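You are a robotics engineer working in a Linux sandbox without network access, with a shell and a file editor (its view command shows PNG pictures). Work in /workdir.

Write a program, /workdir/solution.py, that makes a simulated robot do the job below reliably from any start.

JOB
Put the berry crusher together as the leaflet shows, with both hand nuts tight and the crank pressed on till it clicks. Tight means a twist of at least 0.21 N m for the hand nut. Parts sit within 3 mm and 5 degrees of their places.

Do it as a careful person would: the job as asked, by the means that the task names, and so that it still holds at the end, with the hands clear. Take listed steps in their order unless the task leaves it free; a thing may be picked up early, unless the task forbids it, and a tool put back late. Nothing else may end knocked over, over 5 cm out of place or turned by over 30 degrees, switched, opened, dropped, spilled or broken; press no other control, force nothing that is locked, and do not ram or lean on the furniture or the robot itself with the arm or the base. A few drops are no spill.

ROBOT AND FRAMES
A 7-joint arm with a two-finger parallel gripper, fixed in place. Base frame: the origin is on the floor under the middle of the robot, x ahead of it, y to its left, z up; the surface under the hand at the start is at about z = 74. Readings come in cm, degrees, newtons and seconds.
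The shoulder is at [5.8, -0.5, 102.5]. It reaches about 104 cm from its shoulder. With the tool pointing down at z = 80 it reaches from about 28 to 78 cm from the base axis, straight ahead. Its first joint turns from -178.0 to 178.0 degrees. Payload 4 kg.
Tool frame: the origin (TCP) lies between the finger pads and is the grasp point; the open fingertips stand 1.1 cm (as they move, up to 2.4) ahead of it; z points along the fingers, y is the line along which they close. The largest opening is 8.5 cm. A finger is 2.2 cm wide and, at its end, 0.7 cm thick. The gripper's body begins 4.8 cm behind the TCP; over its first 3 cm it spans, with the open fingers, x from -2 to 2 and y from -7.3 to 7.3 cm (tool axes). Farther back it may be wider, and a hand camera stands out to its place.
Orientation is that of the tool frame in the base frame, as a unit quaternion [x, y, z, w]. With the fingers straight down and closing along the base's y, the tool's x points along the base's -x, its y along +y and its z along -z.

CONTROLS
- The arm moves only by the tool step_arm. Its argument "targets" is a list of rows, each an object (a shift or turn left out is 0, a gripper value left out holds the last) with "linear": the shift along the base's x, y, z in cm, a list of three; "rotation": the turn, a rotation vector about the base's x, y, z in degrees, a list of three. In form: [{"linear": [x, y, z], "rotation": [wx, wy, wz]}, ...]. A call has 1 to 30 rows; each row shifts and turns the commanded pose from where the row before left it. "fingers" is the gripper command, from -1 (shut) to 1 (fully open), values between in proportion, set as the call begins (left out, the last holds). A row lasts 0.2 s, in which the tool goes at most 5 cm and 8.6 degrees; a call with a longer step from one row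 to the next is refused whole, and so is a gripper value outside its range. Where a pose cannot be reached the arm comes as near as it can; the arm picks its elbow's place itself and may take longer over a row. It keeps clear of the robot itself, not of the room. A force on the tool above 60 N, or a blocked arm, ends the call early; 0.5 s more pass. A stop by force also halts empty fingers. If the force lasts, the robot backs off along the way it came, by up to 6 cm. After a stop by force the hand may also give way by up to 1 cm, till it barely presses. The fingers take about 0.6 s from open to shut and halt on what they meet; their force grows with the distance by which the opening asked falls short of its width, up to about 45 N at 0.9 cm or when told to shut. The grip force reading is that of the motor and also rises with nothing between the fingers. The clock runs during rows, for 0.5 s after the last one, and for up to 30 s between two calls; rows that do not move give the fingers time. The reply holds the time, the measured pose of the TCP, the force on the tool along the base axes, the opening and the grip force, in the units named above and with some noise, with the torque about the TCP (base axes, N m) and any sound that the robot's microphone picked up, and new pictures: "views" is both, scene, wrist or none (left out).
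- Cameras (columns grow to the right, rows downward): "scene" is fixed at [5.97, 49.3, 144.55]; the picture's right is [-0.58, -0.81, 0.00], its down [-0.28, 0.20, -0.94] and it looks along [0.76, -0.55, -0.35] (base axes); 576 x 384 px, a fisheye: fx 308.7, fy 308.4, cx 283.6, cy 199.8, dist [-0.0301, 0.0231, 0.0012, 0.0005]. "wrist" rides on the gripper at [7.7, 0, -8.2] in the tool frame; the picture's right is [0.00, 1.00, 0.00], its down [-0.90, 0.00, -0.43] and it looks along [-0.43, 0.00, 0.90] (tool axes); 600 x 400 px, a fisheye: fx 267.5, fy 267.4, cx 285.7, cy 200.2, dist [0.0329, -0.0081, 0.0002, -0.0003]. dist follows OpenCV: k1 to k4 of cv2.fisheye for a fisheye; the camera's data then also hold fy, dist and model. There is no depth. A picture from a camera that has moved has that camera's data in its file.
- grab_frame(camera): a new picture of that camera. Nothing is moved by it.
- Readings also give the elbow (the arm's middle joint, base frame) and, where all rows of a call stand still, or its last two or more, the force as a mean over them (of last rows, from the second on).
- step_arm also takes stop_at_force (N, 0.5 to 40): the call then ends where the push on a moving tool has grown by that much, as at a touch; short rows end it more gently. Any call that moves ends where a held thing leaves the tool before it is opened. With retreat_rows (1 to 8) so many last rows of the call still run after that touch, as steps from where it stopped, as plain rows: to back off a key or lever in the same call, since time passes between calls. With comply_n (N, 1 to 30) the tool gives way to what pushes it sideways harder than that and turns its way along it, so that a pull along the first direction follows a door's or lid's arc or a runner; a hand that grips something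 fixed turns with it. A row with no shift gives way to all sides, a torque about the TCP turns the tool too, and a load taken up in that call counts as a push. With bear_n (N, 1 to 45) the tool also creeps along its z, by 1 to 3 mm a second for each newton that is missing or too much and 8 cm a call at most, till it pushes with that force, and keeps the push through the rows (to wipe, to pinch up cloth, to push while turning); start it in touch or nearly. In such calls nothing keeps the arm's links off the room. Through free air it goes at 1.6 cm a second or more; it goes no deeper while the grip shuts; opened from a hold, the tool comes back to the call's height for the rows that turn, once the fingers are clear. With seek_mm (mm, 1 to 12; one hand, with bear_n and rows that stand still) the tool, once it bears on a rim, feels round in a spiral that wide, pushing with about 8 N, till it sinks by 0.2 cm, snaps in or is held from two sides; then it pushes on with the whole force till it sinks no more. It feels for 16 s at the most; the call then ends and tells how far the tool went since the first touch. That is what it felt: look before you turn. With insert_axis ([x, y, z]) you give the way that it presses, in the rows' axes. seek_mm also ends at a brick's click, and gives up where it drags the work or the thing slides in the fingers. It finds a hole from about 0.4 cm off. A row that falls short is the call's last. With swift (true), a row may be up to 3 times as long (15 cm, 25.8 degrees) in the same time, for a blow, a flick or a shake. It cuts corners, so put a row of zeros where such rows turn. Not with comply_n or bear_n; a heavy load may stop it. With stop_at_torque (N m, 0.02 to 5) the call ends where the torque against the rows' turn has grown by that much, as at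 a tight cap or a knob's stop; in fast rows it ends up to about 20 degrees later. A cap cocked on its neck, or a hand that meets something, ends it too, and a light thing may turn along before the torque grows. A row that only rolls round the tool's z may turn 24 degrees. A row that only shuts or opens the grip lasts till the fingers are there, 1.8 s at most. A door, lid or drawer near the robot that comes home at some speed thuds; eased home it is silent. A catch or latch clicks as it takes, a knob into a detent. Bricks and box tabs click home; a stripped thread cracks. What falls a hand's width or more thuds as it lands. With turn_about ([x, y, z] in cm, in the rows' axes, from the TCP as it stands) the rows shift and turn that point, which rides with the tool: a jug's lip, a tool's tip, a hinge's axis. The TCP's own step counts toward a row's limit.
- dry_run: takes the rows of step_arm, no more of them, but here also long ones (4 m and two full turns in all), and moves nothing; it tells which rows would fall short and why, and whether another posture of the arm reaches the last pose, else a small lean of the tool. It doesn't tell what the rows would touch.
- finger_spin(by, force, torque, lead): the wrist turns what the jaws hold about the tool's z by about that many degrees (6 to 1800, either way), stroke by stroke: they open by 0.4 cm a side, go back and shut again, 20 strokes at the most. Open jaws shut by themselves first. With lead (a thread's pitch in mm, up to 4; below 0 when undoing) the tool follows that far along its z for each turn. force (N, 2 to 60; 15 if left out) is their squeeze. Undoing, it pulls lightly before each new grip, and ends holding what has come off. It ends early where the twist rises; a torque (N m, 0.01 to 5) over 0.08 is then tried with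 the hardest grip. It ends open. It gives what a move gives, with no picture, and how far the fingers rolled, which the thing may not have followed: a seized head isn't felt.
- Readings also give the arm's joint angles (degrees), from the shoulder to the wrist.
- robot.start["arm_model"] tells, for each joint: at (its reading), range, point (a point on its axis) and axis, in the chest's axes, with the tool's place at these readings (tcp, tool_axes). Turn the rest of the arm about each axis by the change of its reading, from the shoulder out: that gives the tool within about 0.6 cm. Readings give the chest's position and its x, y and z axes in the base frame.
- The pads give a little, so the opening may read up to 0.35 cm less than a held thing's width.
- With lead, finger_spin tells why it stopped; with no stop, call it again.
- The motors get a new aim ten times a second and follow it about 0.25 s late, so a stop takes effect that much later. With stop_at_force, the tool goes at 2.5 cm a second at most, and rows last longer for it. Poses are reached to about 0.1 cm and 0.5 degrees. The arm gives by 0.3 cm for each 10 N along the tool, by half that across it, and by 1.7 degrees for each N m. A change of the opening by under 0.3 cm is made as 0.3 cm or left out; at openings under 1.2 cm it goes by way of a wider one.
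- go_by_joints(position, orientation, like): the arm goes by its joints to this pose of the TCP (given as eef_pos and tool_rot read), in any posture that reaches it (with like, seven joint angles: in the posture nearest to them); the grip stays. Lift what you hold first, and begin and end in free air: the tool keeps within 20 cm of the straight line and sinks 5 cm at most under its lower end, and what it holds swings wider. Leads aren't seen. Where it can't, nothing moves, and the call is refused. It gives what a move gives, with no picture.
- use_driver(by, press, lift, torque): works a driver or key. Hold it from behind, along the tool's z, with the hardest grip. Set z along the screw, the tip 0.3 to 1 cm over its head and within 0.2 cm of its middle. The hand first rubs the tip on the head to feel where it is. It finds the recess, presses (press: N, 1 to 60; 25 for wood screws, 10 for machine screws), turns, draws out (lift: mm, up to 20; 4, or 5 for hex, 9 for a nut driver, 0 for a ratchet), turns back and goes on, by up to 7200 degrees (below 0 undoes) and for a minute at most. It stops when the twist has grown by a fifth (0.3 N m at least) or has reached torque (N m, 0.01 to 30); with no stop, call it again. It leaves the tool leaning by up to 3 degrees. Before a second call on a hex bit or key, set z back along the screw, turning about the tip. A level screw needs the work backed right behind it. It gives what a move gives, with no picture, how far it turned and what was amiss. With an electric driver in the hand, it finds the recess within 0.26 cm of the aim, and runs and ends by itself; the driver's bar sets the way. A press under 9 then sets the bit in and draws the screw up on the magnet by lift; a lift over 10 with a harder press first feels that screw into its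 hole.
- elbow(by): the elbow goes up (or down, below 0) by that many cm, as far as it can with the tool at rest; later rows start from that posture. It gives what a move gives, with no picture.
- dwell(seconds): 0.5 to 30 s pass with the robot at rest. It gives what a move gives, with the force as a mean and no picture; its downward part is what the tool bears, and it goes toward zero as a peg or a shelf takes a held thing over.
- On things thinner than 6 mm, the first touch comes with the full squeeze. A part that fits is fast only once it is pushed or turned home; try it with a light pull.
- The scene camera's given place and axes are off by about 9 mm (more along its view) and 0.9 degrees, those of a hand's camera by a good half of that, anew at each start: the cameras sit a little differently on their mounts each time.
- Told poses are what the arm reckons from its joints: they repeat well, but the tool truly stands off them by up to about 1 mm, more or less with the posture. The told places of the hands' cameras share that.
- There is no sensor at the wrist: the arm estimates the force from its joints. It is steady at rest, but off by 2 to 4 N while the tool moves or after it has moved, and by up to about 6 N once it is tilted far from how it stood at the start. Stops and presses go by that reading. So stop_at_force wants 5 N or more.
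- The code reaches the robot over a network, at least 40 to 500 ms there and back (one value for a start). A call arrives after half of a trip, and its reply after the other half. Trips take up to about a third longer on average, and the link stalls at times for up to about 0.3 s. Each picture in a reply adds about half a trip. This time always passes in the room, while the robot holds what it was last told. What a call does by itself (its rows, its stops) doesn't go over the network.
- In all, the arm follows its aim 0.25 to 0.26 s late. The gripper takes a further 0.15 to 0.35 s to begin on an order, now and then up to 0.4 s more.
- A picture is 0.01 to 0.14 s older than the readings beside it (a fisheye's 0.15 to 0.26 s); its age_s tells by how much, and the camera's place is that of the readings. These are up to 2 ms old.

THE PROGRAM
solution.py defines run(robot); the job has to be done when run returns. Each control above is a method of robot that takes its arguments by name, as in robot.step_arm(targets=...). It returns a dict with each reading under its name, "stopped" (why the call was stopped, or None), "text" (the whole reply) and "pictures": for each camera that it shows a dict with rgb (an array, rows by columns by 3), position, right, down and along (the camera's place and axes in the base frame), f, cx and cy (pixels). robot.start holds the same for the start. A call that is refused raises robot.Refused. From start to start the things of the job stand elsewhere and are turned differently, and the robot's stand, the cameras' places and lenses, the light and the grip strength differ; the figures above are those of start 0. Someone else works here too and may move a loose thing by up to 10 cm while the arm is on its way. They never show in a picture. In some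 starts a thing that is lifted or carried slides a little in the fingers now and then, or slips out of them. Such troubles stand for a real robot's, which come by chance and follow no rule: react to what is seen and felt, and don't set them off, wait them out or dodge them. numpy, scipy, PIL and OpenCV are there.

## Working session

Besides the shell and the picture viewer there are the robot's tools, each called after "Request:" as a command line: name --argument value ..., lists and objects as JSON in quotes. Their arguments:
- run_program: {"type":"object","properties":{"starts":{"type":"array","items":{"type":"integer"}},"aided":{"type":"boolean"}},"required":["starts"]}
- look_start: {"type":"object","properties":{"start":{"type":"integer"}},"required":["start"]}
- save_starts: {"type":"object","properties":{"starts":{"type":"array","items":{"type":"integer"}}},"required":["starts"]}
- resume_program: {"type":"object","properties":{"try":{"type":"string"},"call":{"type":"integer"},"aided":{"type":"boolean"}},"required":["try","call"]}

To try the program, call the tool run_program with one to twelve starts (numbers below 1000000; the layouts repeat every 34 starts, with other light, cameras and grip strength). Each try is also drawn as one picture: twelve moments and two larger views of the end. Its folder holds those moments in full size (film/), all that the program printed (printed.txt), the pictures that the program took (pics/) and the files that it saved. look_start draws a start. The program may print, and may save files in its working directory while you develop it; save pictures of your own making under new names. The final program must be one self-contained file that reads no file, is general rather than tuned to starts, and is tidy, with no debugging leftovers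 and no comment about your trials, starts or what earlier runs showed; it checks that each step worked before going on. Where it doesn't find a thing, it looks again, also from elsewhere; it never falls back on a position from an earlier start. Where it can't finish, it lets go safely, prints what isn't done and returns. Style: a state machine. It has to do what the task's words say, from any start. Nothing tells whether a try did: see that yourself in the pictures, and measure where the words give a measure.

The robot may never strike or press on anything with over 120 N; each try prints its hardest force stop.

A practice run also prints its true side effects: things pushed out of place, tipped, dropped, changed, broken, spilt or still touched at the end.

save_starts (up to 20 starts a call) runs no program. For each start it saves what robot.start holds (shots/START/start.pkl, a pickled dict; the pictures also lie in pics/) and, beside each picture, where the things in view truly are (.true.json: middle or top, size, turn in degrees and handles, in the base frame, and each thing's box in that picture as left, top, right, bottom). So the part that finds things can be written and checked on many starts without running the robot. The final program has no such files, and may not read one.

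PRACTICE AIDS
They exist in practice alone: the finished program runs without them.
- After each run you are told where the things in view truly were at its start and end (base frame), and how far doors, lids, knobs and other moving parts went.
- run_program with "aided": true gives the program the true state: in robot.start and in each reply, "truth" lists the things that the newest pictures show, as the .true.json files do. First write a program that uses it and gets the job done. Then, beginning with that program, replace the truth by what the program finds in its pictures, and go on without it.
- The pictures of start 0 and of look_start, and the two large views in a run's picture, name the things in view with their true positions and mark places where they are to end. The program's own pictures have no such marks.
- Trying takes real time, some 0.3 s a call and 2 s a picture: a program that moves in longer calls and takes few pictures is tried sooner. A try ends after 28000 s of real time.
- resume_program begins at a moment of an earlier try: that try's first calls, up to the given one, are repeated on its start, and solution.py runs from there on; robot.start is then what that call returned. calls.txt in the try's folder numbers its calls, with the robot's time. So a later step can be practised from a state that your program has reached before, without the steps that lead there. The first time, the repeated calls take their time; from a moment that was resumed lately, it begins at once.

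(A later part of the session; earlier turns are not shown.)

```bash
cd /workdir; wc -l src/*.py; ls runs | tail -12; cat build.sh
```

```text
   211 src/a_geometry.py
   152 src/b_models.py
   365 src/c_vision.py
   220 src/d_arm.py
   363 src/e_scene.py
   274 src/f_plan.py
   539 src/g_task.py
  2124 total
036_start173
036_start174
036_start179
036_start187
036_start188
037_start174
038_start11
038_start13
038_start16
038_start20
038_start5
038_start6
#!/bin/bash
# build.sh [extra dev file ...]: solution.py from src/ (+ dev tails)
cd /workdir; cat src/*.py "$@" > solution.py; python3 -m py_compile solution.py
```

```bash
cd /workdir; cat src/g_task.py
```

```text
# --------------------------------------------------------- the state machine

class GiveUp(Exception):
    """The job can't be finished."""


class Assembly:
    """Each state is a method that gives the next state."""
    TRAVEL, NUT_TORQUE = 22.0, 0.35
    TURNS = (-55, 0, 55)
    CALIBRATION_VIEWS = ((-100, 10), (-40, -15), (15, 8), (100, 10), (60, -20))
    SURVEY_VIEWS = ((6, -14), (4, -38), (-16, -40), (-18, 0), (-16, 30), (4, 34), (6, 12))

    def __init__(self, robot):
        self.arm = Arm(robot)
        self.kinematics, self.rig = self.arm.kinematics, self.arm.rig
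        self.scene = Scene(self.kinematics.shoulder)
        self.planner = Planner(self.kinematics, self.scene)
        self.views = [View(self.rig, robot.start['pictures']['wrist'], self.arm.width)]
        self.to_do = list(STEPS)
        self.plan = self.lost = self.trouble = None
        self.in_hand = self.frame_here = self.cradle_was = None
        self.felt_home, self.nut_turns, self.tries = False, 0, collections.Counter()

    def run(self):
        state = self.find_frame
        while state:
            try:
                state = state()
            except Dropped:
                state = self.dropped
            except (Blocked, self.arm.robot.Refused):
                state = self.back_off
            except GiveUp as why:
                state = self.finish if self.trouble or not self.arm.held_width else self.set_aside
                self.trouble = self.trouble or str(why)

    # ---- helpers

    @property
    def step(self):
        return self.to_do[0]

    @property
    def thing(self):
        return self.plan.thing

    @property
    def table_z(self):
        return self.rig.table_z

    def count(self, what, limit):
        """Count an attempt at something within the present step."""
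        self.tries[len(self.to_do), what] += 1
        if self.tries[len(self.to_do), what] > limit:
            raise GiveUp(f'{what} did not work in {limit} tries')
        return self.tries[len(self.to_do), what]

    def strictness(self, at_first):
        """How good a fit is asked for: less, when new searches keep ending in the same doubt."""
        return max(at_first - 0.06 * max(0, self.tries[len(self.to_do), 'keeping a part in sight'] - 1), at_first - 0.2)

    def is_entered(self, T):
        """Whether a part at this pose stands in the mouth of the present step's place, or deeper."""
        return T is not None and apart(T, self.scene.frame.pose @ self.step.place)[0] < self.step.entry + 1

    def travel(self, T, height=None, **options):
        """Go to a pose over the top of everything, and take a picture there."""
        fitted_top = max([apply(t.pose, t.model.vertices)[:, 2].max() for t in self.scene.things if t.fitted] + [0])
        height = max(self.table_z + self.TRAVEL, fitted_top + 8.5) if height is None else height
        return self.arm.travel(T, height, look=True, **options)

    def aimed_at(self, point, heading, pitch, distance):
        """The tool's pose at which the camera looks at a point from that far."""
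        turned = pointing_down((0, 0, 0), heading, pitch)
        camera = turned @ self.rig.camera
        return self.kinematics.eased(pose(point - camera[:3, 2] * distance - camera[:3, 3], turned[:3, :3]))

    def overhead(self, azimuth, radius):
        """An easy pose high over the table."""
        position = self.kinematics.shoulder + rot(Z * azimuth) @ X * np.clip(radius, 38, 52)
        return pointing_down([*position[:2], self.table_z + 32], azimuth, -12)

    def look_over(self, point, heading, height=31.0):
        """A picture from high above a point, or from as near to that as the arm comes."""
        radius = np.clip(self.kinematics.radius(point), 34, 62)
        position = self.kinematics.shoulder + rot(Z * self.kinematics.azimuth(point)) @ X * radius
        T = pointing_down([*position[:2], self.table_z + height], heading, -14)
        return self.travel(self.kinematics.eased(T))

    def aside(self, tool, thing):
        """Between the fingers a board is seen edge-on, so it is looked at from a little toward the frame's middle."""
        across = unit(tool[:3, 1] * [1, 1, 0])
        side = np.sign(across @ (self.scene.frame.pose - tool)[:3, 3]) * (thing.name == 'board')
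        return self.kinematics.eased(backed(tool, -side * across, 5.5))

    def green_spot(self, view):
        patches = [p for p, _ in colour_patches(view, 'green', self.table_z + 6, 20)
                   if 25 < self.kinematics.radius(p) < 85]
        if not patches:
            return None
        points = view.on_level(np.argwhere(view.colours['green'] > 50)[:, ::-1], self.table_z + 6)
        points = points[np.linalg.norm(points - patches[0], axis=1) < 22]
        return np.r_[np.percentile(points, [3, 97], axis=0).mean(axis=0)[:2], self.table_z]

    # ---- getting to know the table

    def find_frame(self):
        attempt = self.count('finding the frame', 7)
        spot = self.green_spot(self.views[-1])
        if spot is None:
            spot = self.kinematics.shoulder + rot(Z * 40 * (attempt // 2) * (-1) ** attempt) @ X * 52
        azimuth = self.kinematics.azimuth(spot)
        self.arm.go_by_joints(self.overhead(azimuth, self.kinematics.radius(spot) - 6))
        view = self.arm.look()
        self.views.append(view)
        spot = self.green_spot(view)
        if spot is None:
            return self.find_frame
        self.rig.table_colour = view.table
        find_pads(self.views)
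        frame = self.scene.frame
        starts = [pose(spot, azimuth + yaw) for yaw in range(-60, 61, 3)]
        T = search([view], frame.model, starts, level_grid(4, 0.4))[0][1]
        T = refine([view], frame.model, T, (2, 2, 1, 0.1, 0.1, 10), reaches=(6, 5, 4, 3, 2))
        if agreement([view], frame.model, T)[0] < 0.65:
            return self.find_frame
        frame.pose, self.views = T, [view]
        return self.calibrate_camera

    def calibrate_camera(self):
        frame = self.scene.frame
        for heading, pitch in self.CALIBRATION_VIEWS:
            T = self.aimed_at(apply(frame.pose, (0, 0, 11.5)), yaw_of(frame.pose) + heading, pitch, 22.5)
            self.views.append(self.travel(T, height=0))
        frame.pose = calibrate(self.views, frame.model, frame.pose)
        self.rig.table_z = frame.pose[2, 3]
        return self.survey if agreement(self.views, frame.model, frame.pose)[0] > 0.65 else self.find_frame

    def sweep(self, turn):
        """Pictures of the whole table."""
        frame = self.scene.frame.pose
        return [self.look_over(apply(frame, (x, y, 0)), yaw_of(frame) + turn) for x, y in self.SURVEY_VIEWS]

    def survey(self):
        """Find everything on the table; while something is missing, look again with the hand turned."""
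        scene, attempt = self.scene, self.count('surveying the table', 6)
        self.views += self.sweep(self.TURNS[attempt % 3])
        scene.take_stock(self.views)
        if scene.missing() and attempt < 3:
            return self.survey
        self.views.clear()
        return self.choose

    def look_for(self):
        """Search for a lost thing round where it was last seen, then all over the table."""
        thing, scene = self.lost, self.scene
        attempt = self.count(f'finding the {thing.name}', 20)
        near, turn = thing.last_seen if attempt % 4 else None, self.TURNS[attempt % 3]
        if near is None:
            views = self.sweep(turn)
        else:
            views = [self.look_over(near, self.kinematics.azimuth(near) + turn + side, self.TRAVEL + 3)
                     for side in (-60, 60)]
        if thing.home and scene.find_at_home(views, thing, near):
            return self.examine if thing.name == 'crank' else self.choose
        if not scene.find(views, thing, near, fallen=True):
            return self.look_for
        return self.examine

    def close_look(self, thing, turn):
        """A free pose from which the camera sees a part from near and from that side; or None."""
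        poses = (self.aimed_at(thing.middle, self.kinematics.azimuth(thing.middle) + turn, 8, distance)
                 for distance in (17, 19, 22, 26, 30) if distance > 2.2 * thing.model.radius)
        return next((T for T in poses if self.planner.can_visit(T, self.arm.width)), None)

    def examine(self):
        """Look at a found part from near and from three open sides, to tell how it lies."""
        thing = self.lost
        poses = {turn: T for turn in range(-140, 141, 20) if (T := self.close_look(thing, turn)) is not None}
        sight = {turn: self.scene.in_sight((T @ self.rig.camera)[:3, 3], thing) for turn, T in poses.items()}
        turns = max(itertools.combinations(poses, 3), default=tuple(poses),
                    key=lambda c: sum(sight[turn] - abs(turn) / 2000 for turn in c) + min(*np.diff(c), 100) / 120)
        views = [self.travel(poses[turn]) for turn in turns]
        return self.choose if not views or self.scene.settle(views, thing) else self.look_for

    # ---- taking a part

    def choose(self):
        if self.trouble or not self.to_do:
            return self.finish if self.trouble else self.put_cradle_back
        if self.count(f'fitting the {self.step.name}', 24) < 5 \
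                and self.planner.is_in_the_way(self.scene.cradle, self.step):
            return self.clear_way
        loose = [t for t in self.scene.named(self.step.name) if not t.fitted]
        loose = [t for t in loose if self.is_entered(t.pose)] or loose
        self.plan = self.planner.best_plan([t for t in loose if t.pose is not None], self.step)
        if self.plan:
            return self.inspect
        attempt = self.count(f'finding a grasp of the {self.step.name}', 9)
        thing = min(loose, key=lambda t: t.pose is not None)
        if thing.pose is not None and attempt % 2 == 0:
            self.plan = self.planner.clearing(thing)
        return self.inspect if self.plan else self.lose(thing)

    def clear_way(self):
        """Slide the empty cradle aside, where the crank's handle would meet it."""
        cradle, place = self.scene.cradle, self.scene.frame.pose @ self.step.place
        self.cradle_was = cradle.pose if self.cradle_was is None else self.cradle_was
        self.plan = self.planner.sliding(cradle, cradle.pose, Body(self.scene.named(self.step.name)[0].model, place))
        return self.inspect if self.plan else self.choose

    def put_cradle_back(self):
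        """If the cradle was slid far, slide it back as far as the crank allows."""
        cradle = self.scene.cradle
        if self.cradle_was is None or apart(cradle.pose, self.cradle_was)[0] < 4:
            return self.finish
        self.count('sliding the cradle back', 2)
        self.plan = self.planner.sliding(cradle, self.cradle_was)
        return self.inspect if self.plan else self.finish

    def lose(self, thing):
        self.count('keeping a part in sight', 14)
        if self.felt_home:
            return self.check_crank
        self.scene.forget(thing)
        self.lost = thing
        return self.look_for

    def inspect(self):
        """Look at the part from above and from near, since it or a neighbour may have been moved."""
        arm, scene, thing, seen = self.arm, self.scene, self.thing, False
        for from_above in (True, False):
            pick, before = self.plan.pick, thing.pose
            near = backed(pick, pick[:3, 2], 6)
            if from_above:
                above = pose([*near[:2, 3], max(near[2, 3], self.table_z + self.TRAVEL)], near[:3, :3])
                above = self.kinematics.eased(above)
                view = self.travel(self.aside(above, thing), opening=self.plan.grip.opening)
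                moved = [t for t in scene.loose() if t is not thing and scene.seems_gone(view, t)
                         and np.linalg.norm(t.middle - thing.middle) < t.model.radius + 18]
                for other in moved:
                    scene.find_again([view], other, other.middle)
                if moved and not self.planner.can_pick(thing, self.plan.grip, pick):
                    return self.choose
            else:
                view = arm.move(above, near, look=True)
            seen = scene.confirm([view], thing, self.strictness(0.56 if seen else 0.68), just_seen=seen)
            if not seen and (scene.seems_gone(view, thing) if from_above
                             else scene.in_sight(view.camera[:3, 3], thing) > 0.3):
                return self.lose(thing)
            self.plan = self.plan._replace(pick=thing.pose @ inv(before) @ pick)
        return self.grasp

    def grasp(self):
        arm, plan, thing = self.arm, self.plan, self.thing
        arm.move(backed(plan.pick, plan.pick[:3, 2], 3.5), pace=1.0)
        arm.follow([plan.pick], pace=0.5, stop_at_force=10)
        if apart(arm.tool, plan.pick)[0] > 0.3:
            return self.withdraw
        view = arm.look(opening=0)
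        if not -0.45 < arm.width - plan.grip.width < (0.25 if plan.final else 0.7):
            return self.withdraw
        T, others = view.tool @ plan.in_hand, self.scene.others(thing)
        T[2, 3] = thing.pose[2, 3]
        if thing.name == 'crank':
            swung = refine([view], thing.model, T, (0.1, 0.1, 0.005, 0.1, 4, 0.1), others, (6, 4, 3, 2, 2), T[:3, :3])
            T[:3, :3] = swung[:3, :3]
        T = refine([view], thing.model, T, (0.15, 0.15, 0.005, 0.15, 0.15, 0.3), others)
        enough = self.strictness(0.48 if thing.model.radius > 5.5 else 0.6)
        if plan.final and agreement([view], thing.model, T, others)[0] < enough:
            return self.withdraw
        way_in = -Z if thing.holder else arm.aim[:3, 2]
        self.in_hand, arm.held_width, thing.holder = inv(view.tool) @ T, arm.width, None
        if thing is self.scene.cradle or self.felt_home:
            return self.shift
        if plan.final and self.is_entered(thing.pose):
            return self.insert
        arm.move(backed(arm.aim, way_in, 4), pace=1.0)
        return self.carry

    def shift(self):
        """Move a thing without lifting it: the cradle over the table, or the crank round its shaft."""
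        self.arm.move(self.plan.goal @ inv(self.thing.pose) @ self.arm.aim, pace=0.3)
        return self.release

    def withdraw(self):
        """The grasp went wrong: leave the part and look for it anew."""
        self.arm.open(self.plan.grip.opening)
        self.arm.move(backed(self.arm.tool, self.arm.tool[:3, 2], 6), pace=1.3)
        return self.lose(self.thing)

    def measure_hold(self, view):
        """Follow a slide of the part: between the pads it most likely sinks, but may shift and turn in their plane."""
        model, held, across = self.thing.model, view.tool @ self.in_hand, view.tool[:3, 1]
        down = unit(across * across[2] - Z)
        axes = np.array([np.cross(across, down), across, down]).T

        def fit(T, spread, doubt):
            T = refine([view], model, T, spread, axes=axes)
            return agreement([view], model, T)[0] - doubt, T

        sinking, sliding = (0.01, 0.01, 0.3, 0.1, 0.1, 0.1), (0.3, 0.02, 0.3, 0.2, 5, 0.2)
        options = [(agreement([view], model, held)[0], held), fit(held, sliding, 0.18)]
        options += [fit(backed(held, down, -sunk), sinking, 0.08) for sunk in (0, 0.3, 0.6, 0.9)]
        if best_of(options)[0] < 0.62:
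            starts = [view.tool @ pose(turn=rot(Y * angle)) @ self.in_hand for angle in range(-45, 46, 3)]
            shifts = level_grid(2.0, 0.1)[:, [0, 2, 1]] @ axes.T
            options += [fit(T, sliding, 0.25) for _, T in search([view], model, starts, shifts)[:4]]
        self.in_hand = inv(view.tool) @ best_of(options)[1]

    def dropped(self):
        self.thing.pose = self.arm.tool @ self.in_hand
        if self.plan.final and self.is_entered(self.thing.pose):
            return self.release
        self.arm.open(FULL_OPENING / 2)
        return self.finish if self.trouble else self.lose(self.thing)

    def back_off(self):
        """A move went wrong: rise, and take up the step anew. A part that sticks in its place is let go."""
        arm, kinematics = self.arm, self.kinematics
        self.count('moving freely', 5)
        stuck = arm.follow([backed(arm.tool, -Z, 4)], pace=1.0, stop_at_force=25)
        if stuck and arm.held_width and self.is_entered(arm.tool @ self.in_hand):
            return self.release
        arm.follow([kinematics.eased(backed(arm.tool, -Z, 4))], pace=1.0, stop_at_force=25)
        if arm.is_cramped:
            arm.go_by_joints(self.overhead(kinematics.azimuth(arm.tool[:3, 3]), kinematics.radius(arm.tool[:3, 3])))
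        if arm.held_width:
            return self.carry
        return self.find_frame if self.scene.cells is None else self.choose

    # ---- fitting it

    @property
    def way(self):
        return self.scene.frame.pose[:3, :3] @ self.step.way if self.plan.final else -Z

    def tool_at(self, distance):
        """The tool's pose at which the part is that far before its place."""
        goal = self.frame_here @ inv(self.scene.frame.pose) @ self.plan.goal
        return backed(goal @ inv(self.in_hand), self.way, distance)

    def left_to_go(self):
        return (self.tool_at(0) - self.arm.tool)[:3, 3] @ self.way

    def tool_at_mouth(self):
        return self.tool_at(self.step.entry + 0.45 if self.plan.final else 1.2)

    def tool_hovering(self):
        return backed(self.tool_at_mouth(), -Z, 1.3 if self.way[2] < -0.5 else 3.0)

    def carry(self):
        self.frame_here = self.scene.frame.pose
        self.travel(self.tool_hovering())
        return self.align

    def align(self):
        """Measure the part in the hand and the frame under it, and bring the part to the mouth of its place."""
        frame, view, before = self.scene.frame, self.arm.view, self.in_hand
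        self.measure_hold(view)
        slid = apart(before, self.in_hand)
        if slid[1] > 4 and not self.plan.final:
            return self.set_aside
        if not self.plan.final:
            self.arm.move(self.tool_at_mouth(), pace=0.6)
            return self.set_down
        if (slid > (0.2, 2)).any() \
                and not self.planner.can_fit(self.thing, self.step, self.plan.grip, self.in_hand, self.plan.goal):
            return self.set_aside
        if (slid > (0.5, 4)).any():
            self.count('holding the part still', 8)
            self.arm.move(self.tool_hovering(), pace=0.6, look=True)
            return self.align
        others = [(t.model, t.pose) for t in self.scene.things if t.fitted]
        self.frame_here = refine([view], frame.model, frame.pose, (0.1, 0.1, 0.03, 0.001, 0.001, 0.2),
                                 others + [(self.thing.model, view.tool @ self.in_hand)])
        self.arm.move(self.tool_at_mouth(), pace=0.6)
        return self.insert

    def insert(self):
        """Push the part in: a nut as far as its thread, the crank as far as its catch."""
        arm, step = self.arm, self.step
        goal, enough, slack, force = {'nut': (0.3, 0.95, 0, 6), 'crank': (0.5, 1.2, 0, 16)}.get(
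            step.name, (step.short or -0.35, step.short + 0.2, 0.4, 16))
        for attempt, pace in enumerate((0.3 if slack else 0.15, 0.12, 0.15)):
            if attempt == 2:
                arm.feel_in(self.way)
            arm.follow([backed(arm.aim, self.way, goal - self.left_to_go()) if attempt == 2 else self.tool_at(goal)],
                       pace=pace, stop_at_force=force)
            if attempt == 2 and apart(arm.tool, self.tool_at(0))[1] > 5:
                break
            if self.left_to_go() < enough + slack * (attempt > 0):
                return {'nut': self.tighten, 'crank': self.press}.get(step.name, self.release)
        return self.unjam

    def unjam(self):
        """Draw the part back to measure anew; every other time, grasp it anew too."""
        out = backed(self.arm.tool, self.way, self.step.entry + 0.45 - self.left_to_go())
        self.arm.move(out, self.tool_hovering(), pace=0.6, look=True)
        return self.align if self.count(f'getting the {self.step.name} in', 6) % 2 else self.set_aside

    def set_aside(self):
        """Carry the part to a free spot; one from a holder goes back there if it still lies well in the hand."""
        thing, plan = self.thing, self.plan
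        self.count(f'setting the {thing.name} down', 8)
        back = thing.home and plan.final and apart(plan.in_hand, self.in_hand)[1] < 10
        spot = None if back else self.planner.resting_place(thing, plan.grip, self.in_hand, self.step)
        self.plan = plan._replace(goal=thing.pose if spot is None else spot, final=False)
        return self.carry

    def set_down(self):
        self.arm.follow([self.tool_at(-0.3)], pace=0.2, stop_at_force=7)
        return self.release

    def tighten(self):
        """Spin the nut down its stud until the twist has risen."""
        arm = self.arm
        self.count('tightening the nut', 12)
        arm.held_width = None
        reply = arm.call('finger_spin', by=720, force=15, torque=self.NUT_TORQUE, lead=10 * THREAD_PITCH)
        self.nut_turns += reply['fingers rolled'] / 360
        if arm.width < self.plan.grip.width:
            return self.release
        if 'torque asked' in (reply['stopped'] or ''):
            self.felt_home = self.nut_turns > THREAD_TURNS - 2 or self.left_to_go() < 0.4
            return self.release if self.felt_home else self.unscrew
        left = min(self.left_to_go(), (THREAD_TURNS - self.nut_turns) * THREAD_PITCH)
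        stud = (self.frame_here @ self.step.place)[:2, 3]
        arm.move(pose([*stud, self.tool_at(max(left, 0))[2, 3]], arm.aim[:3, :3]), pace=0.2)
        return self.tighten

    def unscrew(self):
        """The nut has bound before its seat: take it off again."""
        arm = self.arm
        self.count('unscrewing the nut', 6)
        arm.call('finger_spin', by=-720, force=30, lead=-10 * THREAD_PITCH)
        if arm.width > self.plan.grip.width + 0.3:
            return self.unscrew
        arm.look(opening=0)
        arm.held_width, self.nut_turns = self.plan.grip.width, 0
        arm.move(backed(arm.tool, -Z, 3), pace=0.5)
        return self.set_aside

    def press(self):
        """Press the crank on until it clicks."""
        arm = self.arm
        arm.heard, start = '', backed(arm.aim, self.way, -self.left_to_go())
        for overshoot in (1.2, 2.2, 3.2):
            arm.follow([backed(start, self.way, -overshoot)], pace=0.15, stop_at_force=40)
            self.felt_home = 'snap' in arm.heard or 'click' in arm.heard
            if self.felt_home:
                arm.move(arm.tool, pace=0.4)
                return self.release
        return self.unjam

    def release(self):
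        arm = self.arm
        self.thing.pose = self.plan.goal
        arm.open(min(FULL_OPENING, max(arm.width, self.plan.grip.width + Planner.RELEASE)))
        arm.move(backed(arm.tool, arm.tool[:3, 2], 5), pace=1.3, look=True)
        if self.plan.final and self.thing.name == 'board':
            self.travel(self.aside(backed(arm.tool, -Z, 3), self.thing), height=0)
        if self.thing.name == 'crank' and self.felt_home:
            return self.check_crank
        return self.verify if self.plan.final else self.choose

    def seat_fits(self, view):
        """The part as fitted in its place, and at the likeliest spot short of it: two (quality, pose) pairs."""
        thing, fits = self.thing, []
        others = self.scene.others(thing, near=thing.middle, within=5)
        turns = range(-36, 36, 9) if thing.name == 'nut' else [0]
        for proud in np.r_[0, np.arange(0.6, self.step.entry + 0.5, 0.3)]:
            starts = [backed(self.plan.goal @ pose(turn=turn), self.way, proud) for turn in turns]
            T = search([view], thing.model, starts, level_grid(0.1, 0.05), others)[0][1]
            T = refine([view], thing.model, T, (0.05, 0.05, 0.02, 0.5, 0.5, 2), others)
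            fits.append((quality([view], thing.model, T, others), T))
        return fits[0], best_of(fits[1:])

    def verify(self):
        """See that the part sits in its place. If it stands proud it is pushed again, if it is gone it is sought."""
        thing, view = self.thing, self.arm.view
        felt_right, self.felt_home = self.felt_home or thing.name not in ('nut', 'crank'), False
        for turn in (None, -50, 50):
            if turn:
                view = self.look_over(thing.middle, self.kinematics.azimuth(thing.middle) + turn, self.TRAVEL + 3)
            seated, proud = self.seat_fits(view)
            if felt_right and seated[0] > max(0.55, proud[0] - 0.08):
                return self.tick_off
        fit, thing.pose = best_of([seated, proud])
        if fit < FAIR_FIT:
            return self.lose(thing)
        self.count(f'pushing the {thing.name} home', 3)
        self.plan = self.plan._replace(pick=thing.pose @ inv(self.plan.in_hand))
        return self.inspect

    def check_crank(self):
        """See how the crank has come to rest on its shaft; if its arm doesn't hang down, it is to be turned."""
        crank, place = self.thing, self.scene.frame.pose @ self.step.place
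        others = self.scene.others(crank, near=crank.middle, within=5)
        starts = [place @ pose(turn=rot(Y * swing)) for swing in range(-120, 121, 3)]
        for _ in range(10):
            view, before = self.arm.look(), crank.pose
            T = search([view], crank.model, starts, level_grid(0.3, 0.1), others)[0][1]
            crank.pose = refine([view], crank.model, T, (0.05, 0.2, 0.02, 0.2, 5, 0.2), others, axes=place[:3, :3])
            if apart(before, crank.pose)[1] < 1.5:
                break
        swing = rotvec(inv(place) @ crank.pose)[1]
        if abs(swing) < 3:
            return self.tick_off
        self.count('turning the crank down', 6)
        goals = (crank.pose @ pose(turn=rot(-Y * np.clip(swing, -most, most))) for most in (45, 20))
        self.plan = next(filter(None, (self.planner.shifting(crank, goal) for goal in goals)), None)
        if not self.plan:
            raise GiveUp('the crank is on, but there is no room to turn its arm down')
        return self.inspect

    def tick_off(self):
        self.thing.fitted, self.felt_home, self.nut_turns = True, False, 0
        self.to_do.pop(0)
        return self.choose

    def finish(self):
        """Let go, with whatever is still held lowered until it touches, and take the hand clear."""
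        with contextlib.suppress(Blocked, Dropped, self.arm.robot.Refused):
            if self.arm.held_width:
                self.arm.follow([backed(self.arm.tool, Z, self.arm.tool[2, 3] - self.table_z)], 0.5, stop_at_force=7)
            self.arm.open(max(self.arm.width, min(FULL_OPENING, self.arm.width + 1)))
            clear = self.arm.tool
            clear[2, 3] = max(clear[2, 3], self.table_z + 32)
            self.arm.travel(self.kinematics.eased(clear), 0)
        if self.to_do:
            print(f'Stopped: {self.trouble}. Not fitted:', ', '.join(step.name for step in self.to_do))
        else:
            print('The berry crusher is put together.')


def run(robot):
    Assembly(robot).run()
```

```bash
cd /workdir; cat src/e_scene.py
```

```text
# ------------------------------------------------------- things on the table

FAINT_FIT, FAIR_FIT, GOOD_FIT = 0.33, 0.5, 0.72

# The directions of a part that can point up when it rests on the table, each with the number of regrasps
# that it takes to get it upright from there.
SIDES = {'bearing': ((Z, 0), (X, 1), (Y, 1), (-Z, 2)), 'keeper': ((Z, 0), (Y, 1), (X, 2), (-Z, 2)),
         'nut': ((Z, 0), ((0.97, 0, 0.24), 1), (-Z, 2)), 'board': ((Z, 0), (Y, 1), (X, 2)),
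         'crank': (((1, 0, 0.055), 0), ((-1, 0, 0.055), 0), ((0, -0.93, 0.367), 1))}

# The axis about which a part looks the same after each turn of so many degrees, apart from the upright one.
SYMMETRIES = {'board': (X, 180), 'idle roller': (Y, 3), 'drive roller': (Y, 3)}

Stance = collections.namedtuple('Stance', 'pose turns')
Body = collections.namedtuple('Body', 'model pose')


def lying(model, up):
    """The pose of a model that lies on the table with that direction of its own pointing up."""
    R = Rotation.align_vectors([Z], [up])[0].as_matrix()
    return pose(-R @ model.centre * [1, 1, 0] - Z * (model.vertices @ R[2]).min(), R)


class Thing:
    """A part or holder: its model, the colour and height that give it away, and its pose once found."""

    def __init__(self, name, model, colour, height, period=360):
        self.name, self.model, self.colour, self.height, self.period = name, model, colour, height, period
        self.pose, self.last_seen, self.false_trails, self.fitted = None, None, [], False
        self.holder, self.home, self.in_holder = None, None, None
        coloured = model.face_points[model.face_colours == colour]
        self.mark = coloured.mean(axis=0) if len(coloured) else model.centre
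        self.sides = [Stance(lying(model, up), turns) for up, turns in SIDES.get(name, [(Z, 0)])]
        self.stances = [Stance(side.pose @ pose(turn=spin), side.turns) for side in self.sides
                        for spin in range(0, 360, period if abs(side.pose[2, 2]) < 0.9 else 360)]

    def held_by(self, holder, T):
        self.holder, self.home, self.in_holder = holder, holder, T
        return self

    @property
    def middle(self):
        return apply(self.pose, self.model.centre)

    @property
    def turns(self):
        """How many regrasps it takes to get it upright."""
        return max(self.stances, key=lambda s: s.pose[2, :3] @ self.pose[2, :3]).turns if self.stances else 0

    def doubt_at(self, spot):
        """Grows with each time that a closer look there has shown nothing."""
        return 0.15 * sum(np.linalg.norm(spot - trail) < self.model.radius + 2 for trail in self.false_trails)

    def levelled(self, T, table_z):
        """The most upright of the poses that look like this one, set square on the table if it is nearly so."""
        centre, (axis, step) = self.model.centre, SYMMETRIES.get(self.name, (Z, 360))
        T = max((turned_about(T, rot(T[:3, :3] @ axis * angle), centre) for angle in range(0, 360, step)),
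                key=lambda twin: twin[2, 2])
        for stance in self.stances:
            up, rise = T[:3, :3] @ stance.pose[2, :3], apply(T, centre)[2] - table_z - apply(stance.pose, centre)[2]
            if up[2] > math.cos(math.radians(5)) and rise < 0.3:
                return backed(turned_about(T, Rotation.align_vectors([Z], [up])[0].as_matrix(), centre), Z, rise)
        return T


class Scene:
    """Everything that stands on the table, and the search for it in the pictures."""
    CELL, REACH = 0.5, 90.0

    def __init__(self, shoulder):
        self.shoulder = shoulder
        self.frame = Thing('frame', frame_model(), 'green', 6)
        self.leaflet = Thing('leaflet', leaflet_model(), 'white', 0)
        self.cradle = cradle = Thing('cradle', cradle_model(), 'wood', 1.5)
        rest = Thing('crank rest', rest_model(), 'wood', 2.5)
        stand = Thing('board stand', stand_model(), 'wood', 2.4, 180)
        bearing, board, keeper, nut = bearing_model(), board_model(), keeper_model(), nut_model()
        self.things = [
            self.frame, self.leaflet, Thing('hopper', hopper_model(), 'red', 3.6, 180), cradle, rest, stand,
            Thing('idle roller', roller_model('black', 8.15), 'black', 3, 180).held_by(cradle, pose((-3.8, 0, 3.2))),
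            Thing('drive roller', roller_model('steel', 10.15), 'steel', 3).held_by(cradle, pose((3.8, 0, 3.2))),
            Thing('crank', crank_model(), 'red', 1.3).held_by(rest, pose((0, 0, 8.3))),
            *(Thing('board', board, 'white', 0.4, 180).held_by(stand, pose((s * 2.21, 0, 0.8))) for s in SIGNS),
            *(Thing('bearing', bearing, 'brass', 1.8, 180) for _ in range(4)),
            *(Thing('nut', nut, 'black', 2.4, 72) for _ in range(2)),
            *(Thing('keeper', keeper, 'steel', 1.6, 180) for _ in range(2))]
        self.parts = [t for t in self.things if t not in (self.frame, self.leaflet, cradle, rest, stand)]
        self.cells = self.bare = self.top = self.explained = None
        self.sights = weakref.WeakKeyDictionary()

    def named(self, name):
        return [t for t in self.things if t.name == name]

    def members(self, holder):
        return [t for t in self.things if t.holder is holder]

    def missing(self):
        return [t for t in self.things[2:] if t.pose is None and t.holder is None]

    def loose(self):
        """What stands on the table by itself, and could be moved by someone."""
        return [t for t in self.things[2:] if t.pose is not None and t.holder is None and not t.fitted]

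    def others(self, *but, near=None, within=30.0):
        """(model, pose) of all that is found, but for the things named."""
        return [Body(t.model, t.pose) for t in self.things if t.pose is not None and t not in but
                and (near is None or np.linalg.norm(t.middle - near) < within + t.model.radius)]

    def put(self, thing, T):
        thing.pose = T
        for member in self.members(thing):
            member.pose = None if T is None else T @ member.in_holder

    def whole_model(self, thing):
        """The thing with all that it holds."""
        members = [(m.model, m.in_holder) for m in self.members(thing)]
        return group_model((thing.model, np.eye(4)), *members) if members else thing.model

    def open_cells(self, view, others):
        """The cells of the table's grid that a view shows."""
        points = self.cells.reshape(-1, 3) + Z
        known = self.sights.setdefault(view, {})
        if not known:
            index = np.flatnonzero(np.linalg.norm(points - view.camera[:3, 3], axis=1) < 60)
            known['all'] = index[view.shows(points[index])]
        index, hidden = known['all'], np.zeros(len(known['all']), bool)
        for model, T in others:
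            if T.tobytes() not in known:
                known[T.tobytes()] = model.hides(apply(inv(T), points[index]), apply(inv(T), view.camera[:3, 3]), 0.3)
            hidden |= known[T.tobytes()]
        return index[~hidden]

    def heat(self, views, colour, height, others):
        """A map of the table: how much each spot, at that height, shows the colour in all views of it."""
        points = self.cells.reshape(-1, 3) + height * Z
        total, weight = np.zeros(len(points)), np.full(len(points), 0.05)
        for view in views:
            index = self.open_cells(view, others)
            if len(index):
                nearness = (30 / np.linalg.norm(points[index] - view.camera[:3, 3], axis=1)) ** 3
                total[index] += nearness * sample(view.colours[colour], view.project(points[index])) / 100
                weight[index] += nearness
        return (total / weight).reshape(self.cells.shape[:2]).astype(np.float32)

    def map_table(self, views):
        """Lay a grid round the frame, and mark where it shows bare table."""
        ticks = [np.arange(-half, half, self.CELL) for half in (45, 70)]
        local = np.stack([*np.meshgrid(*ticks, indexing='ij'), np.zeros((len(ticks[0]), len(ticks[1])))], axis=-1)
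        self.cells = apply(self.frame.pose, local)
        self.bare = self.heat(views, 'table', 0, [(self.frame.model, self.frame.pose)])
        clear = cv2.morphologyEx((self.bare > 0.6).astype(np.uint8), cv2.MORPH_OPEN, np.ones((5, 5)))
        _, labels, stats, _ = cv2.connectedComponentsWithStats(clear)
        rows, columns = np.nonzero(labels == 1 + stats[1:, cv2.CC_STAT_AREA].argmax())
        self.top = np.zeros(self.bare.shape, bool)
        self.top[rows.min() + 3:rows.max() - 2, columns.min() + 6:columns.max() - 3] = True
        self.top &= np.linalg.norm((self.cells - self.shoulder)[..., :2], axis=2) < self.REACH

    def on_map(self, image, points):
        local = apply(inv(self.frame.pose), points)[..., :2] - apply(inv(self.frame.pose), self.cells[0, 0])[:2]
        cell = np.clip(np.rint(local / self.CELL).astype(int), 0, np.array(image.shape) - 1)
        return image[cell[..., 0], cell[..., 1]]

    def is_between_ends(self, point):
        """Whether a point lies between the table's ends; past them a wall may stand."""
        return self.on_map(self.top.any(axis=0, keepdims=True), point)

    def covered(self, things, margin=0.0):
        """A map of the table: where these things stand."""
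        mask, origin = np.zeros(self.bare.shape, np.uint8), apply(inv(self.frame.pose), self.cells[0, 0])
        for thing in things:
            if thing.pose is not None:
                corners = (apply(inv(self.frame.pose) @ thing.pose, thing.model.vertices) - origin) / self.CELL
                cv2.fillConvexPoly(mask, cv2.convexHull(np.rint(corners[:, 1::-1]).astype(np.int32)), 1)
        return cv2.distanceTransform(1 - mask, cv2.DIST_L2, 5) * self.CELL <= margin

    def room(self, but, clear_of=None):
        """A map of the table: how far each spot is from anything else, known or unknown."""
        free = self.explained & ~self.covered(t for t in self.things if t is not but)
        if clear_of:
            free &= ~self.covered([clear_of], 3)
        return cv2.distanceTransform(free.astype(np.uint8), cv2.DIST_L2, 5) * self.CELL

    def take_stock(self, views):
        """Find what is still missing, and mark where the table holds nothing else."""
        self.map_table(views)
        self.find_leaflet(views)
        for thing in self.missing():
            self.find(views, thing)
        self.explained = self.top & ((self.bare > 0.4) | self.covered(self.things, 4))

    def find_leaflet(self, views):
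        """Its foot is the one long straight edge with bare table in front and at both ends."""
        along = np.linspace(-19.5, 19.5, 27)
        front = [(x, y, 0) for x in (-0.5, -2) for y in along]
        ends = [(x, s * y, 0) for x in (0.5, 1.5) for y in (22, 23.5) for s in SIGNS]
        sheet = [(x, y, 0) for x in (0.5, 2) for y in along]
        shifts = (level_grid(16, 0.5) + 22 * X) @ self.frame.pose[:3, :3].T
        best = (-np.inf, None)
        for yaw in range(-40, 41, 2):
            T = self.frame.pose @ pose(turn=yaw)
            score = sum(w * self.on_map(self.bare, apply(T, p) + shifts[:, None]).mean(axis=1)
                        for w, p in ((1, front), (0.5, ends), (-1.5, sheet)))
            best = best_of([best, (score.max(), nudged(T, np.r_[shifts[score.argmax()], 0, 0, 0]))])
        if best[0] > 0.5:
            self.leaflet.pose = refine(views, self.leaflet.model, best[1], ON_TABLE, self.others(self.leaflet))
            local = apply(inv(self.leaflet.pose), self.cells)
            self.top &= (local[..., 0] < -1.5) | (np.abs(local[..., 1]) > 23)

    def spots(self, views, thing, model, others, near=None):
        """The likeliest places of a thing, going by its colour."""
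        size = max(3, round(0.9 * min(np.ptp(model.vertices[:, :2], axis=0)) / self.CELL) | 1)
        heat = self.heat(views, thing.colour, thing.height, others) * self.top
        if near is not None:
            heat *= np.linalg.norm((self.cells - near)[..., :2], axis=2) < 25
        heat, found = smeared(heat, size) - smeared(heat, 3 * size), []
        while len(found) < 8 and heat.max() > max(0.03, 0.15 * found[0][1] if found else 0):
            found.append((self.cells[np.unravel_index(heat.argmax(), heat.shape)], heat.max()))
            heat[np.linalg.norm(self.cells - found[-1][0], axis=2) < max(2.5, 0.8 * model.radius)] = 0
        return [spot for spot, _ in found]

    def spot_in_space(self, views, part, near):
        """Where, at any height round a point, the views agree on a part's colour that nothing known accounts for."""
        others, ticks = self.others(part, near=near, within=25), np.arange(-14, 14.1, 0.5)
        grid = np.stack(np.meshgrid(near[0] + ticks, near[1] + ticks, self.frame.pose[2, 3] + 14.5 + ticks[:29]), -1)
        alike = [apply(T, v) for model, T in others for colour, v in model.solids if colour == part.colour]
        likeness = np.array([sample(view.colour_beside(part.colour, alike), view.project(grid)) for view in views])
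        index = (np.sort(likeness, axis=0)[-2] > 30) & self.on_map(self.top, grid)
        shown = np.array([view.shows(grid[index], others) for view in views])
        heat = np.zeros(index.shape)
        heat[index] = np.where(shown, likeness[:, index], 100).min(axis=0) * (shown.sum(axis=0) > 1)
        heat = gaussian_filter(heat, 2, mode='constant')
        return grid[np.unravel_index(heat.argmax(), heat.shape)] if heat.max() > 8 else None

    @staticmethod
    def best_views(views, probe, others):
        """The three views that show these points best."""
        merit = [v.shows(probe, others).mean() ** 2 / np.linalg.norm(v.camera[:3, 3] - probe[0]) for v in views]
        return [views[k] for k in np.argsort(merit)[::-1][:3]]

    @staticmethod
    def overlap(model, T, others):
        """The greatest share of a model that lies inside one of the others."""
        inner = apply(T, model.face_points - 0.12 * model.face_normals)
        return max([other.contains(apply(inv(at), inner)).mean() for other, at in others], default=0.0)

    def match(self, views, thing, model, side, spot, most_overlap=0.1):
        """The best fit of a thing's model that rests on one of its sides near a spot: (quality from 0 to 1, pose)."""
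        others = self.others(thing, *self.members(thing), near=spot, within=15)
        views = self.best_views(views, spot + apply(side.pose, model.probe), others)
        fine = min(1.0, np.linalg.norm(views[0].camera[:3, 3] - spot) / 30)
        span = np.linalg.norm(np.ptp(apply(side.pose, model.vertices)[:, :2], axis=0)) / 2
        circle = thing.period if abs(side.pose[2, 2]) > 0.9 else 360
        starts = [pose(spot, yaw) @ side.pose for yaw in np.arange(0, circle, fine * min(15, math.degrees(0.7 / span)))]
        rough = search(views[:1], model, starts, level_grid(0.8 + 0.3 * span, fine * (0.25 + 0.02 * span)), others)
        best = (0.0, None)
        for _, T in search(views, model, [T for _, T in rough[:8]], level_grid(0.6, fine * 0.2), others)[:3]:
            T = refine(views, model, T, ON_TABLE, others)
            if self.overlap(model, T, others) < most_overlap:
                best = best_of([best, (quality(views, model, T, others) - 0.02 * side.turns, T)])
        return best

    def match_freely(self, views, part, spot, guesses):
        """The best fit of a part in any attitude, since it may lie on or against something: (quality, pose)."""
        model, others = part.model, self.others(part, near=spot, within=15)
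        views = self.best_views(views, spot + model.probe - model.centre, others)
        sight = unit(views[0].camera[:3, 3] - spot)
        starts = [pose(spot - R @ part.mark, R) for R in Rotation.random(700, 0).as_matrix()]
        rough = search(views[:1], model, starts, level_grid(0.8 + 0.2 * model.radius, 0.2), others)
        fits = [T for _, T in rough[:30]] + guesses
        for angle, depth, keep in ((12, 2.0, 12), (8, 0.8, 6), (4, 0.4, 4)):
            shifts = np.vstack([level_grid(angle / 30, angle / 60) + sight * d for d in np.linspace(-depth, depth, 13)])
            turns = [rot(axis * angle) for axis in (0 * X, X, Y, Z, -X, -Y, -Z)]
            tried = [search(views, model, [turned_about(T, R, model.centre) for R in turns], shifts, others)[0]
                     for T in fits]
            fits = [T for _, T in sorted(tried, key=lambda fit: -fit[0])[:keep]]
        fits = [refine(views, model, T, FREE, others, reaches=(6, 5, 4, 3, 2, 2)) for T in fits]
        return best_of([(0.0, None)] + [(quality(views, model, T, others) - self.doubt_of(model, T, others), T)
                                        for T in fits])

    def doubt_of(self, model, T, others):
        """A part can't float or lie inside anything, and seldom lies wholly on another thing."""
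        points = apply(T, model.points)
        height = points[:, 2].min() - self.frame.pose[2, 3]
        gap = min([height] + [other.depth(apply(inv(at), points)).min() for other, at in others])
        return 1.0 if height < -0.3 or gap > 1.2 or self.overlap(model, T, others) > 0.1 else 0.1 * (height > 2)

    def find(self, views, thing, near=None, fallen=False):
        """Search the views for one thing; a part that has fallen may lie on any side, and on or against another."""
        model, best = self.whole_model(thing), (FAINT_FIT if fallen else FAIR_FIT, None)
        for spot in self.spots(views, thing, model, self.others(thing, *self.members(thing)), near):
            for side in thing.sides if fallen else thing.sides[:1]:
                fit, T = self.match(views, thing, model, side, spot, 0.35 if fallen else 0.1)
                best = best_of([best, (fit - thing.doubt_at(spot), T)])
            if best[0] > GOOD_FIT:
                break
        spot = self.spot_in_space(views, thing, near) if fallen and near is not None and best[0] < GOOD_FIT else None
        if spot is not None:
            fit, T = self.match_freely(views, thing, spot, [])
            best = best_of([best, (fit - 0.1 - thing.doubt_at(spot), T)])
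        self.put(thing, best[1])
        return best[1] is not None

    def settle(self, views, part):
        """Tell from close views how a part lies. Gives False if nothing fits."""
        spot = np.r_[part.middle[:2], self.frame.pose[2, 3]]
        level = [self.match(views, part, part.model, side, spot) for side in part.sides]
        guesses = [part.pose] + [T for fit, T in level if fit > 0]
        fit, T = best_of([*level, self.match_freely(views, part, apply(part.pose, part.mark), guesses)])
        if fit < FAIR_FIT:
            part.false_trails.append(part.middle)
        part.pose = None if fit < FAIR_FIT else part.levelled(T, spot[2])
        return part.pose is not None

    def confirm(self, views, thing, enough, just_seen=False):
        """Fit a thing anew at or near its known pose. Gives False if the views don't show it there well enough."""
        others = self.others(thing, near=thing.middle, within=10)
        spread = np.minimum(ON_TABLE, np.repeat([0.1, 2.0], 3)) if just_seen else ON_TABLE
        T = refine(views, thing.model, thing.pose, spread, others, reaches=(3, 2, 2))
        options = [(quality(views, thing.model, T, others, enough_seen=0.3), T)]
        doubt = 0.3 if just_seen else max(0.15, 0.6 * (1 - options[0][0])) if options[0][0] > enough else 0.07
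        starts = [turned_about(thing.pose, rot(Z * yaw), thing.model.centre) for yaw in range(-9, 10, 3)]
        for _, T in search(views, thing.model, starts, level_grid(2, 0.1), others)[:3]:
            T = refine(views, thing.model, T, ON_TABLE, others)
            options.append((quality(views, thing.model, T, others) - doubt, T))
        fit, T = best_of(options)
        if fit > enough:
            thing.pose = T
        return fit > enough

    def in_sight(self, eye, thing):
        """The share of a thing that nothing else on the table hides from there."""
        points = apply(thing.pose, thing.model.probe)
        hidden = [model.hides(apply(inv(T), points), apply(inv(T), eye))
                  for model, T in self.others(thing, near=thing.middle, within=15)]
        return 1 - np.any(hidden, axis=0).mean()

    def seems_gone(self, view, thing):
        """Whether a view shows a thing's place well, and the thing isn't there."""
        others = self.others(thing, near=thing.middle, within=10)
        edges, colour, share = agreement([view], thing.model, thing.pose, others)
        return share > 0.8 and edges < 0.3 and colour < 0.3

    def find_again(self, views, thing, near=None):
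        """Follow a thing to where it has been moved, if the views show that."""
        known = thing.pose
        if not self.find(views, thing, near):
            self.put(thing, known)

    def find_at_home(self, views, part, near):
        """Search for a part in its holder, which may have been moved with it, or pushed as the part fell."""
        home, known, part.holder = part.home, part.home.pose, part.home
        self.find_again(views, home, near)
        if part.pose is None or not self.confirm(views, part, (FAIR_FIT + GOOD_FIT) / 2):
            part.holder = part.pose = None
            self.put(home, known)
            if known is not None and not self.confirm(views, home, GOOD_FIT):
                self.find_again(views, home, known[:3, 3])
        return part.pose is not None

    def forget(self, thing):
        if thing.pose is not None:
            thing.last_seen = thing.middle
        self.put(thing, None)
```

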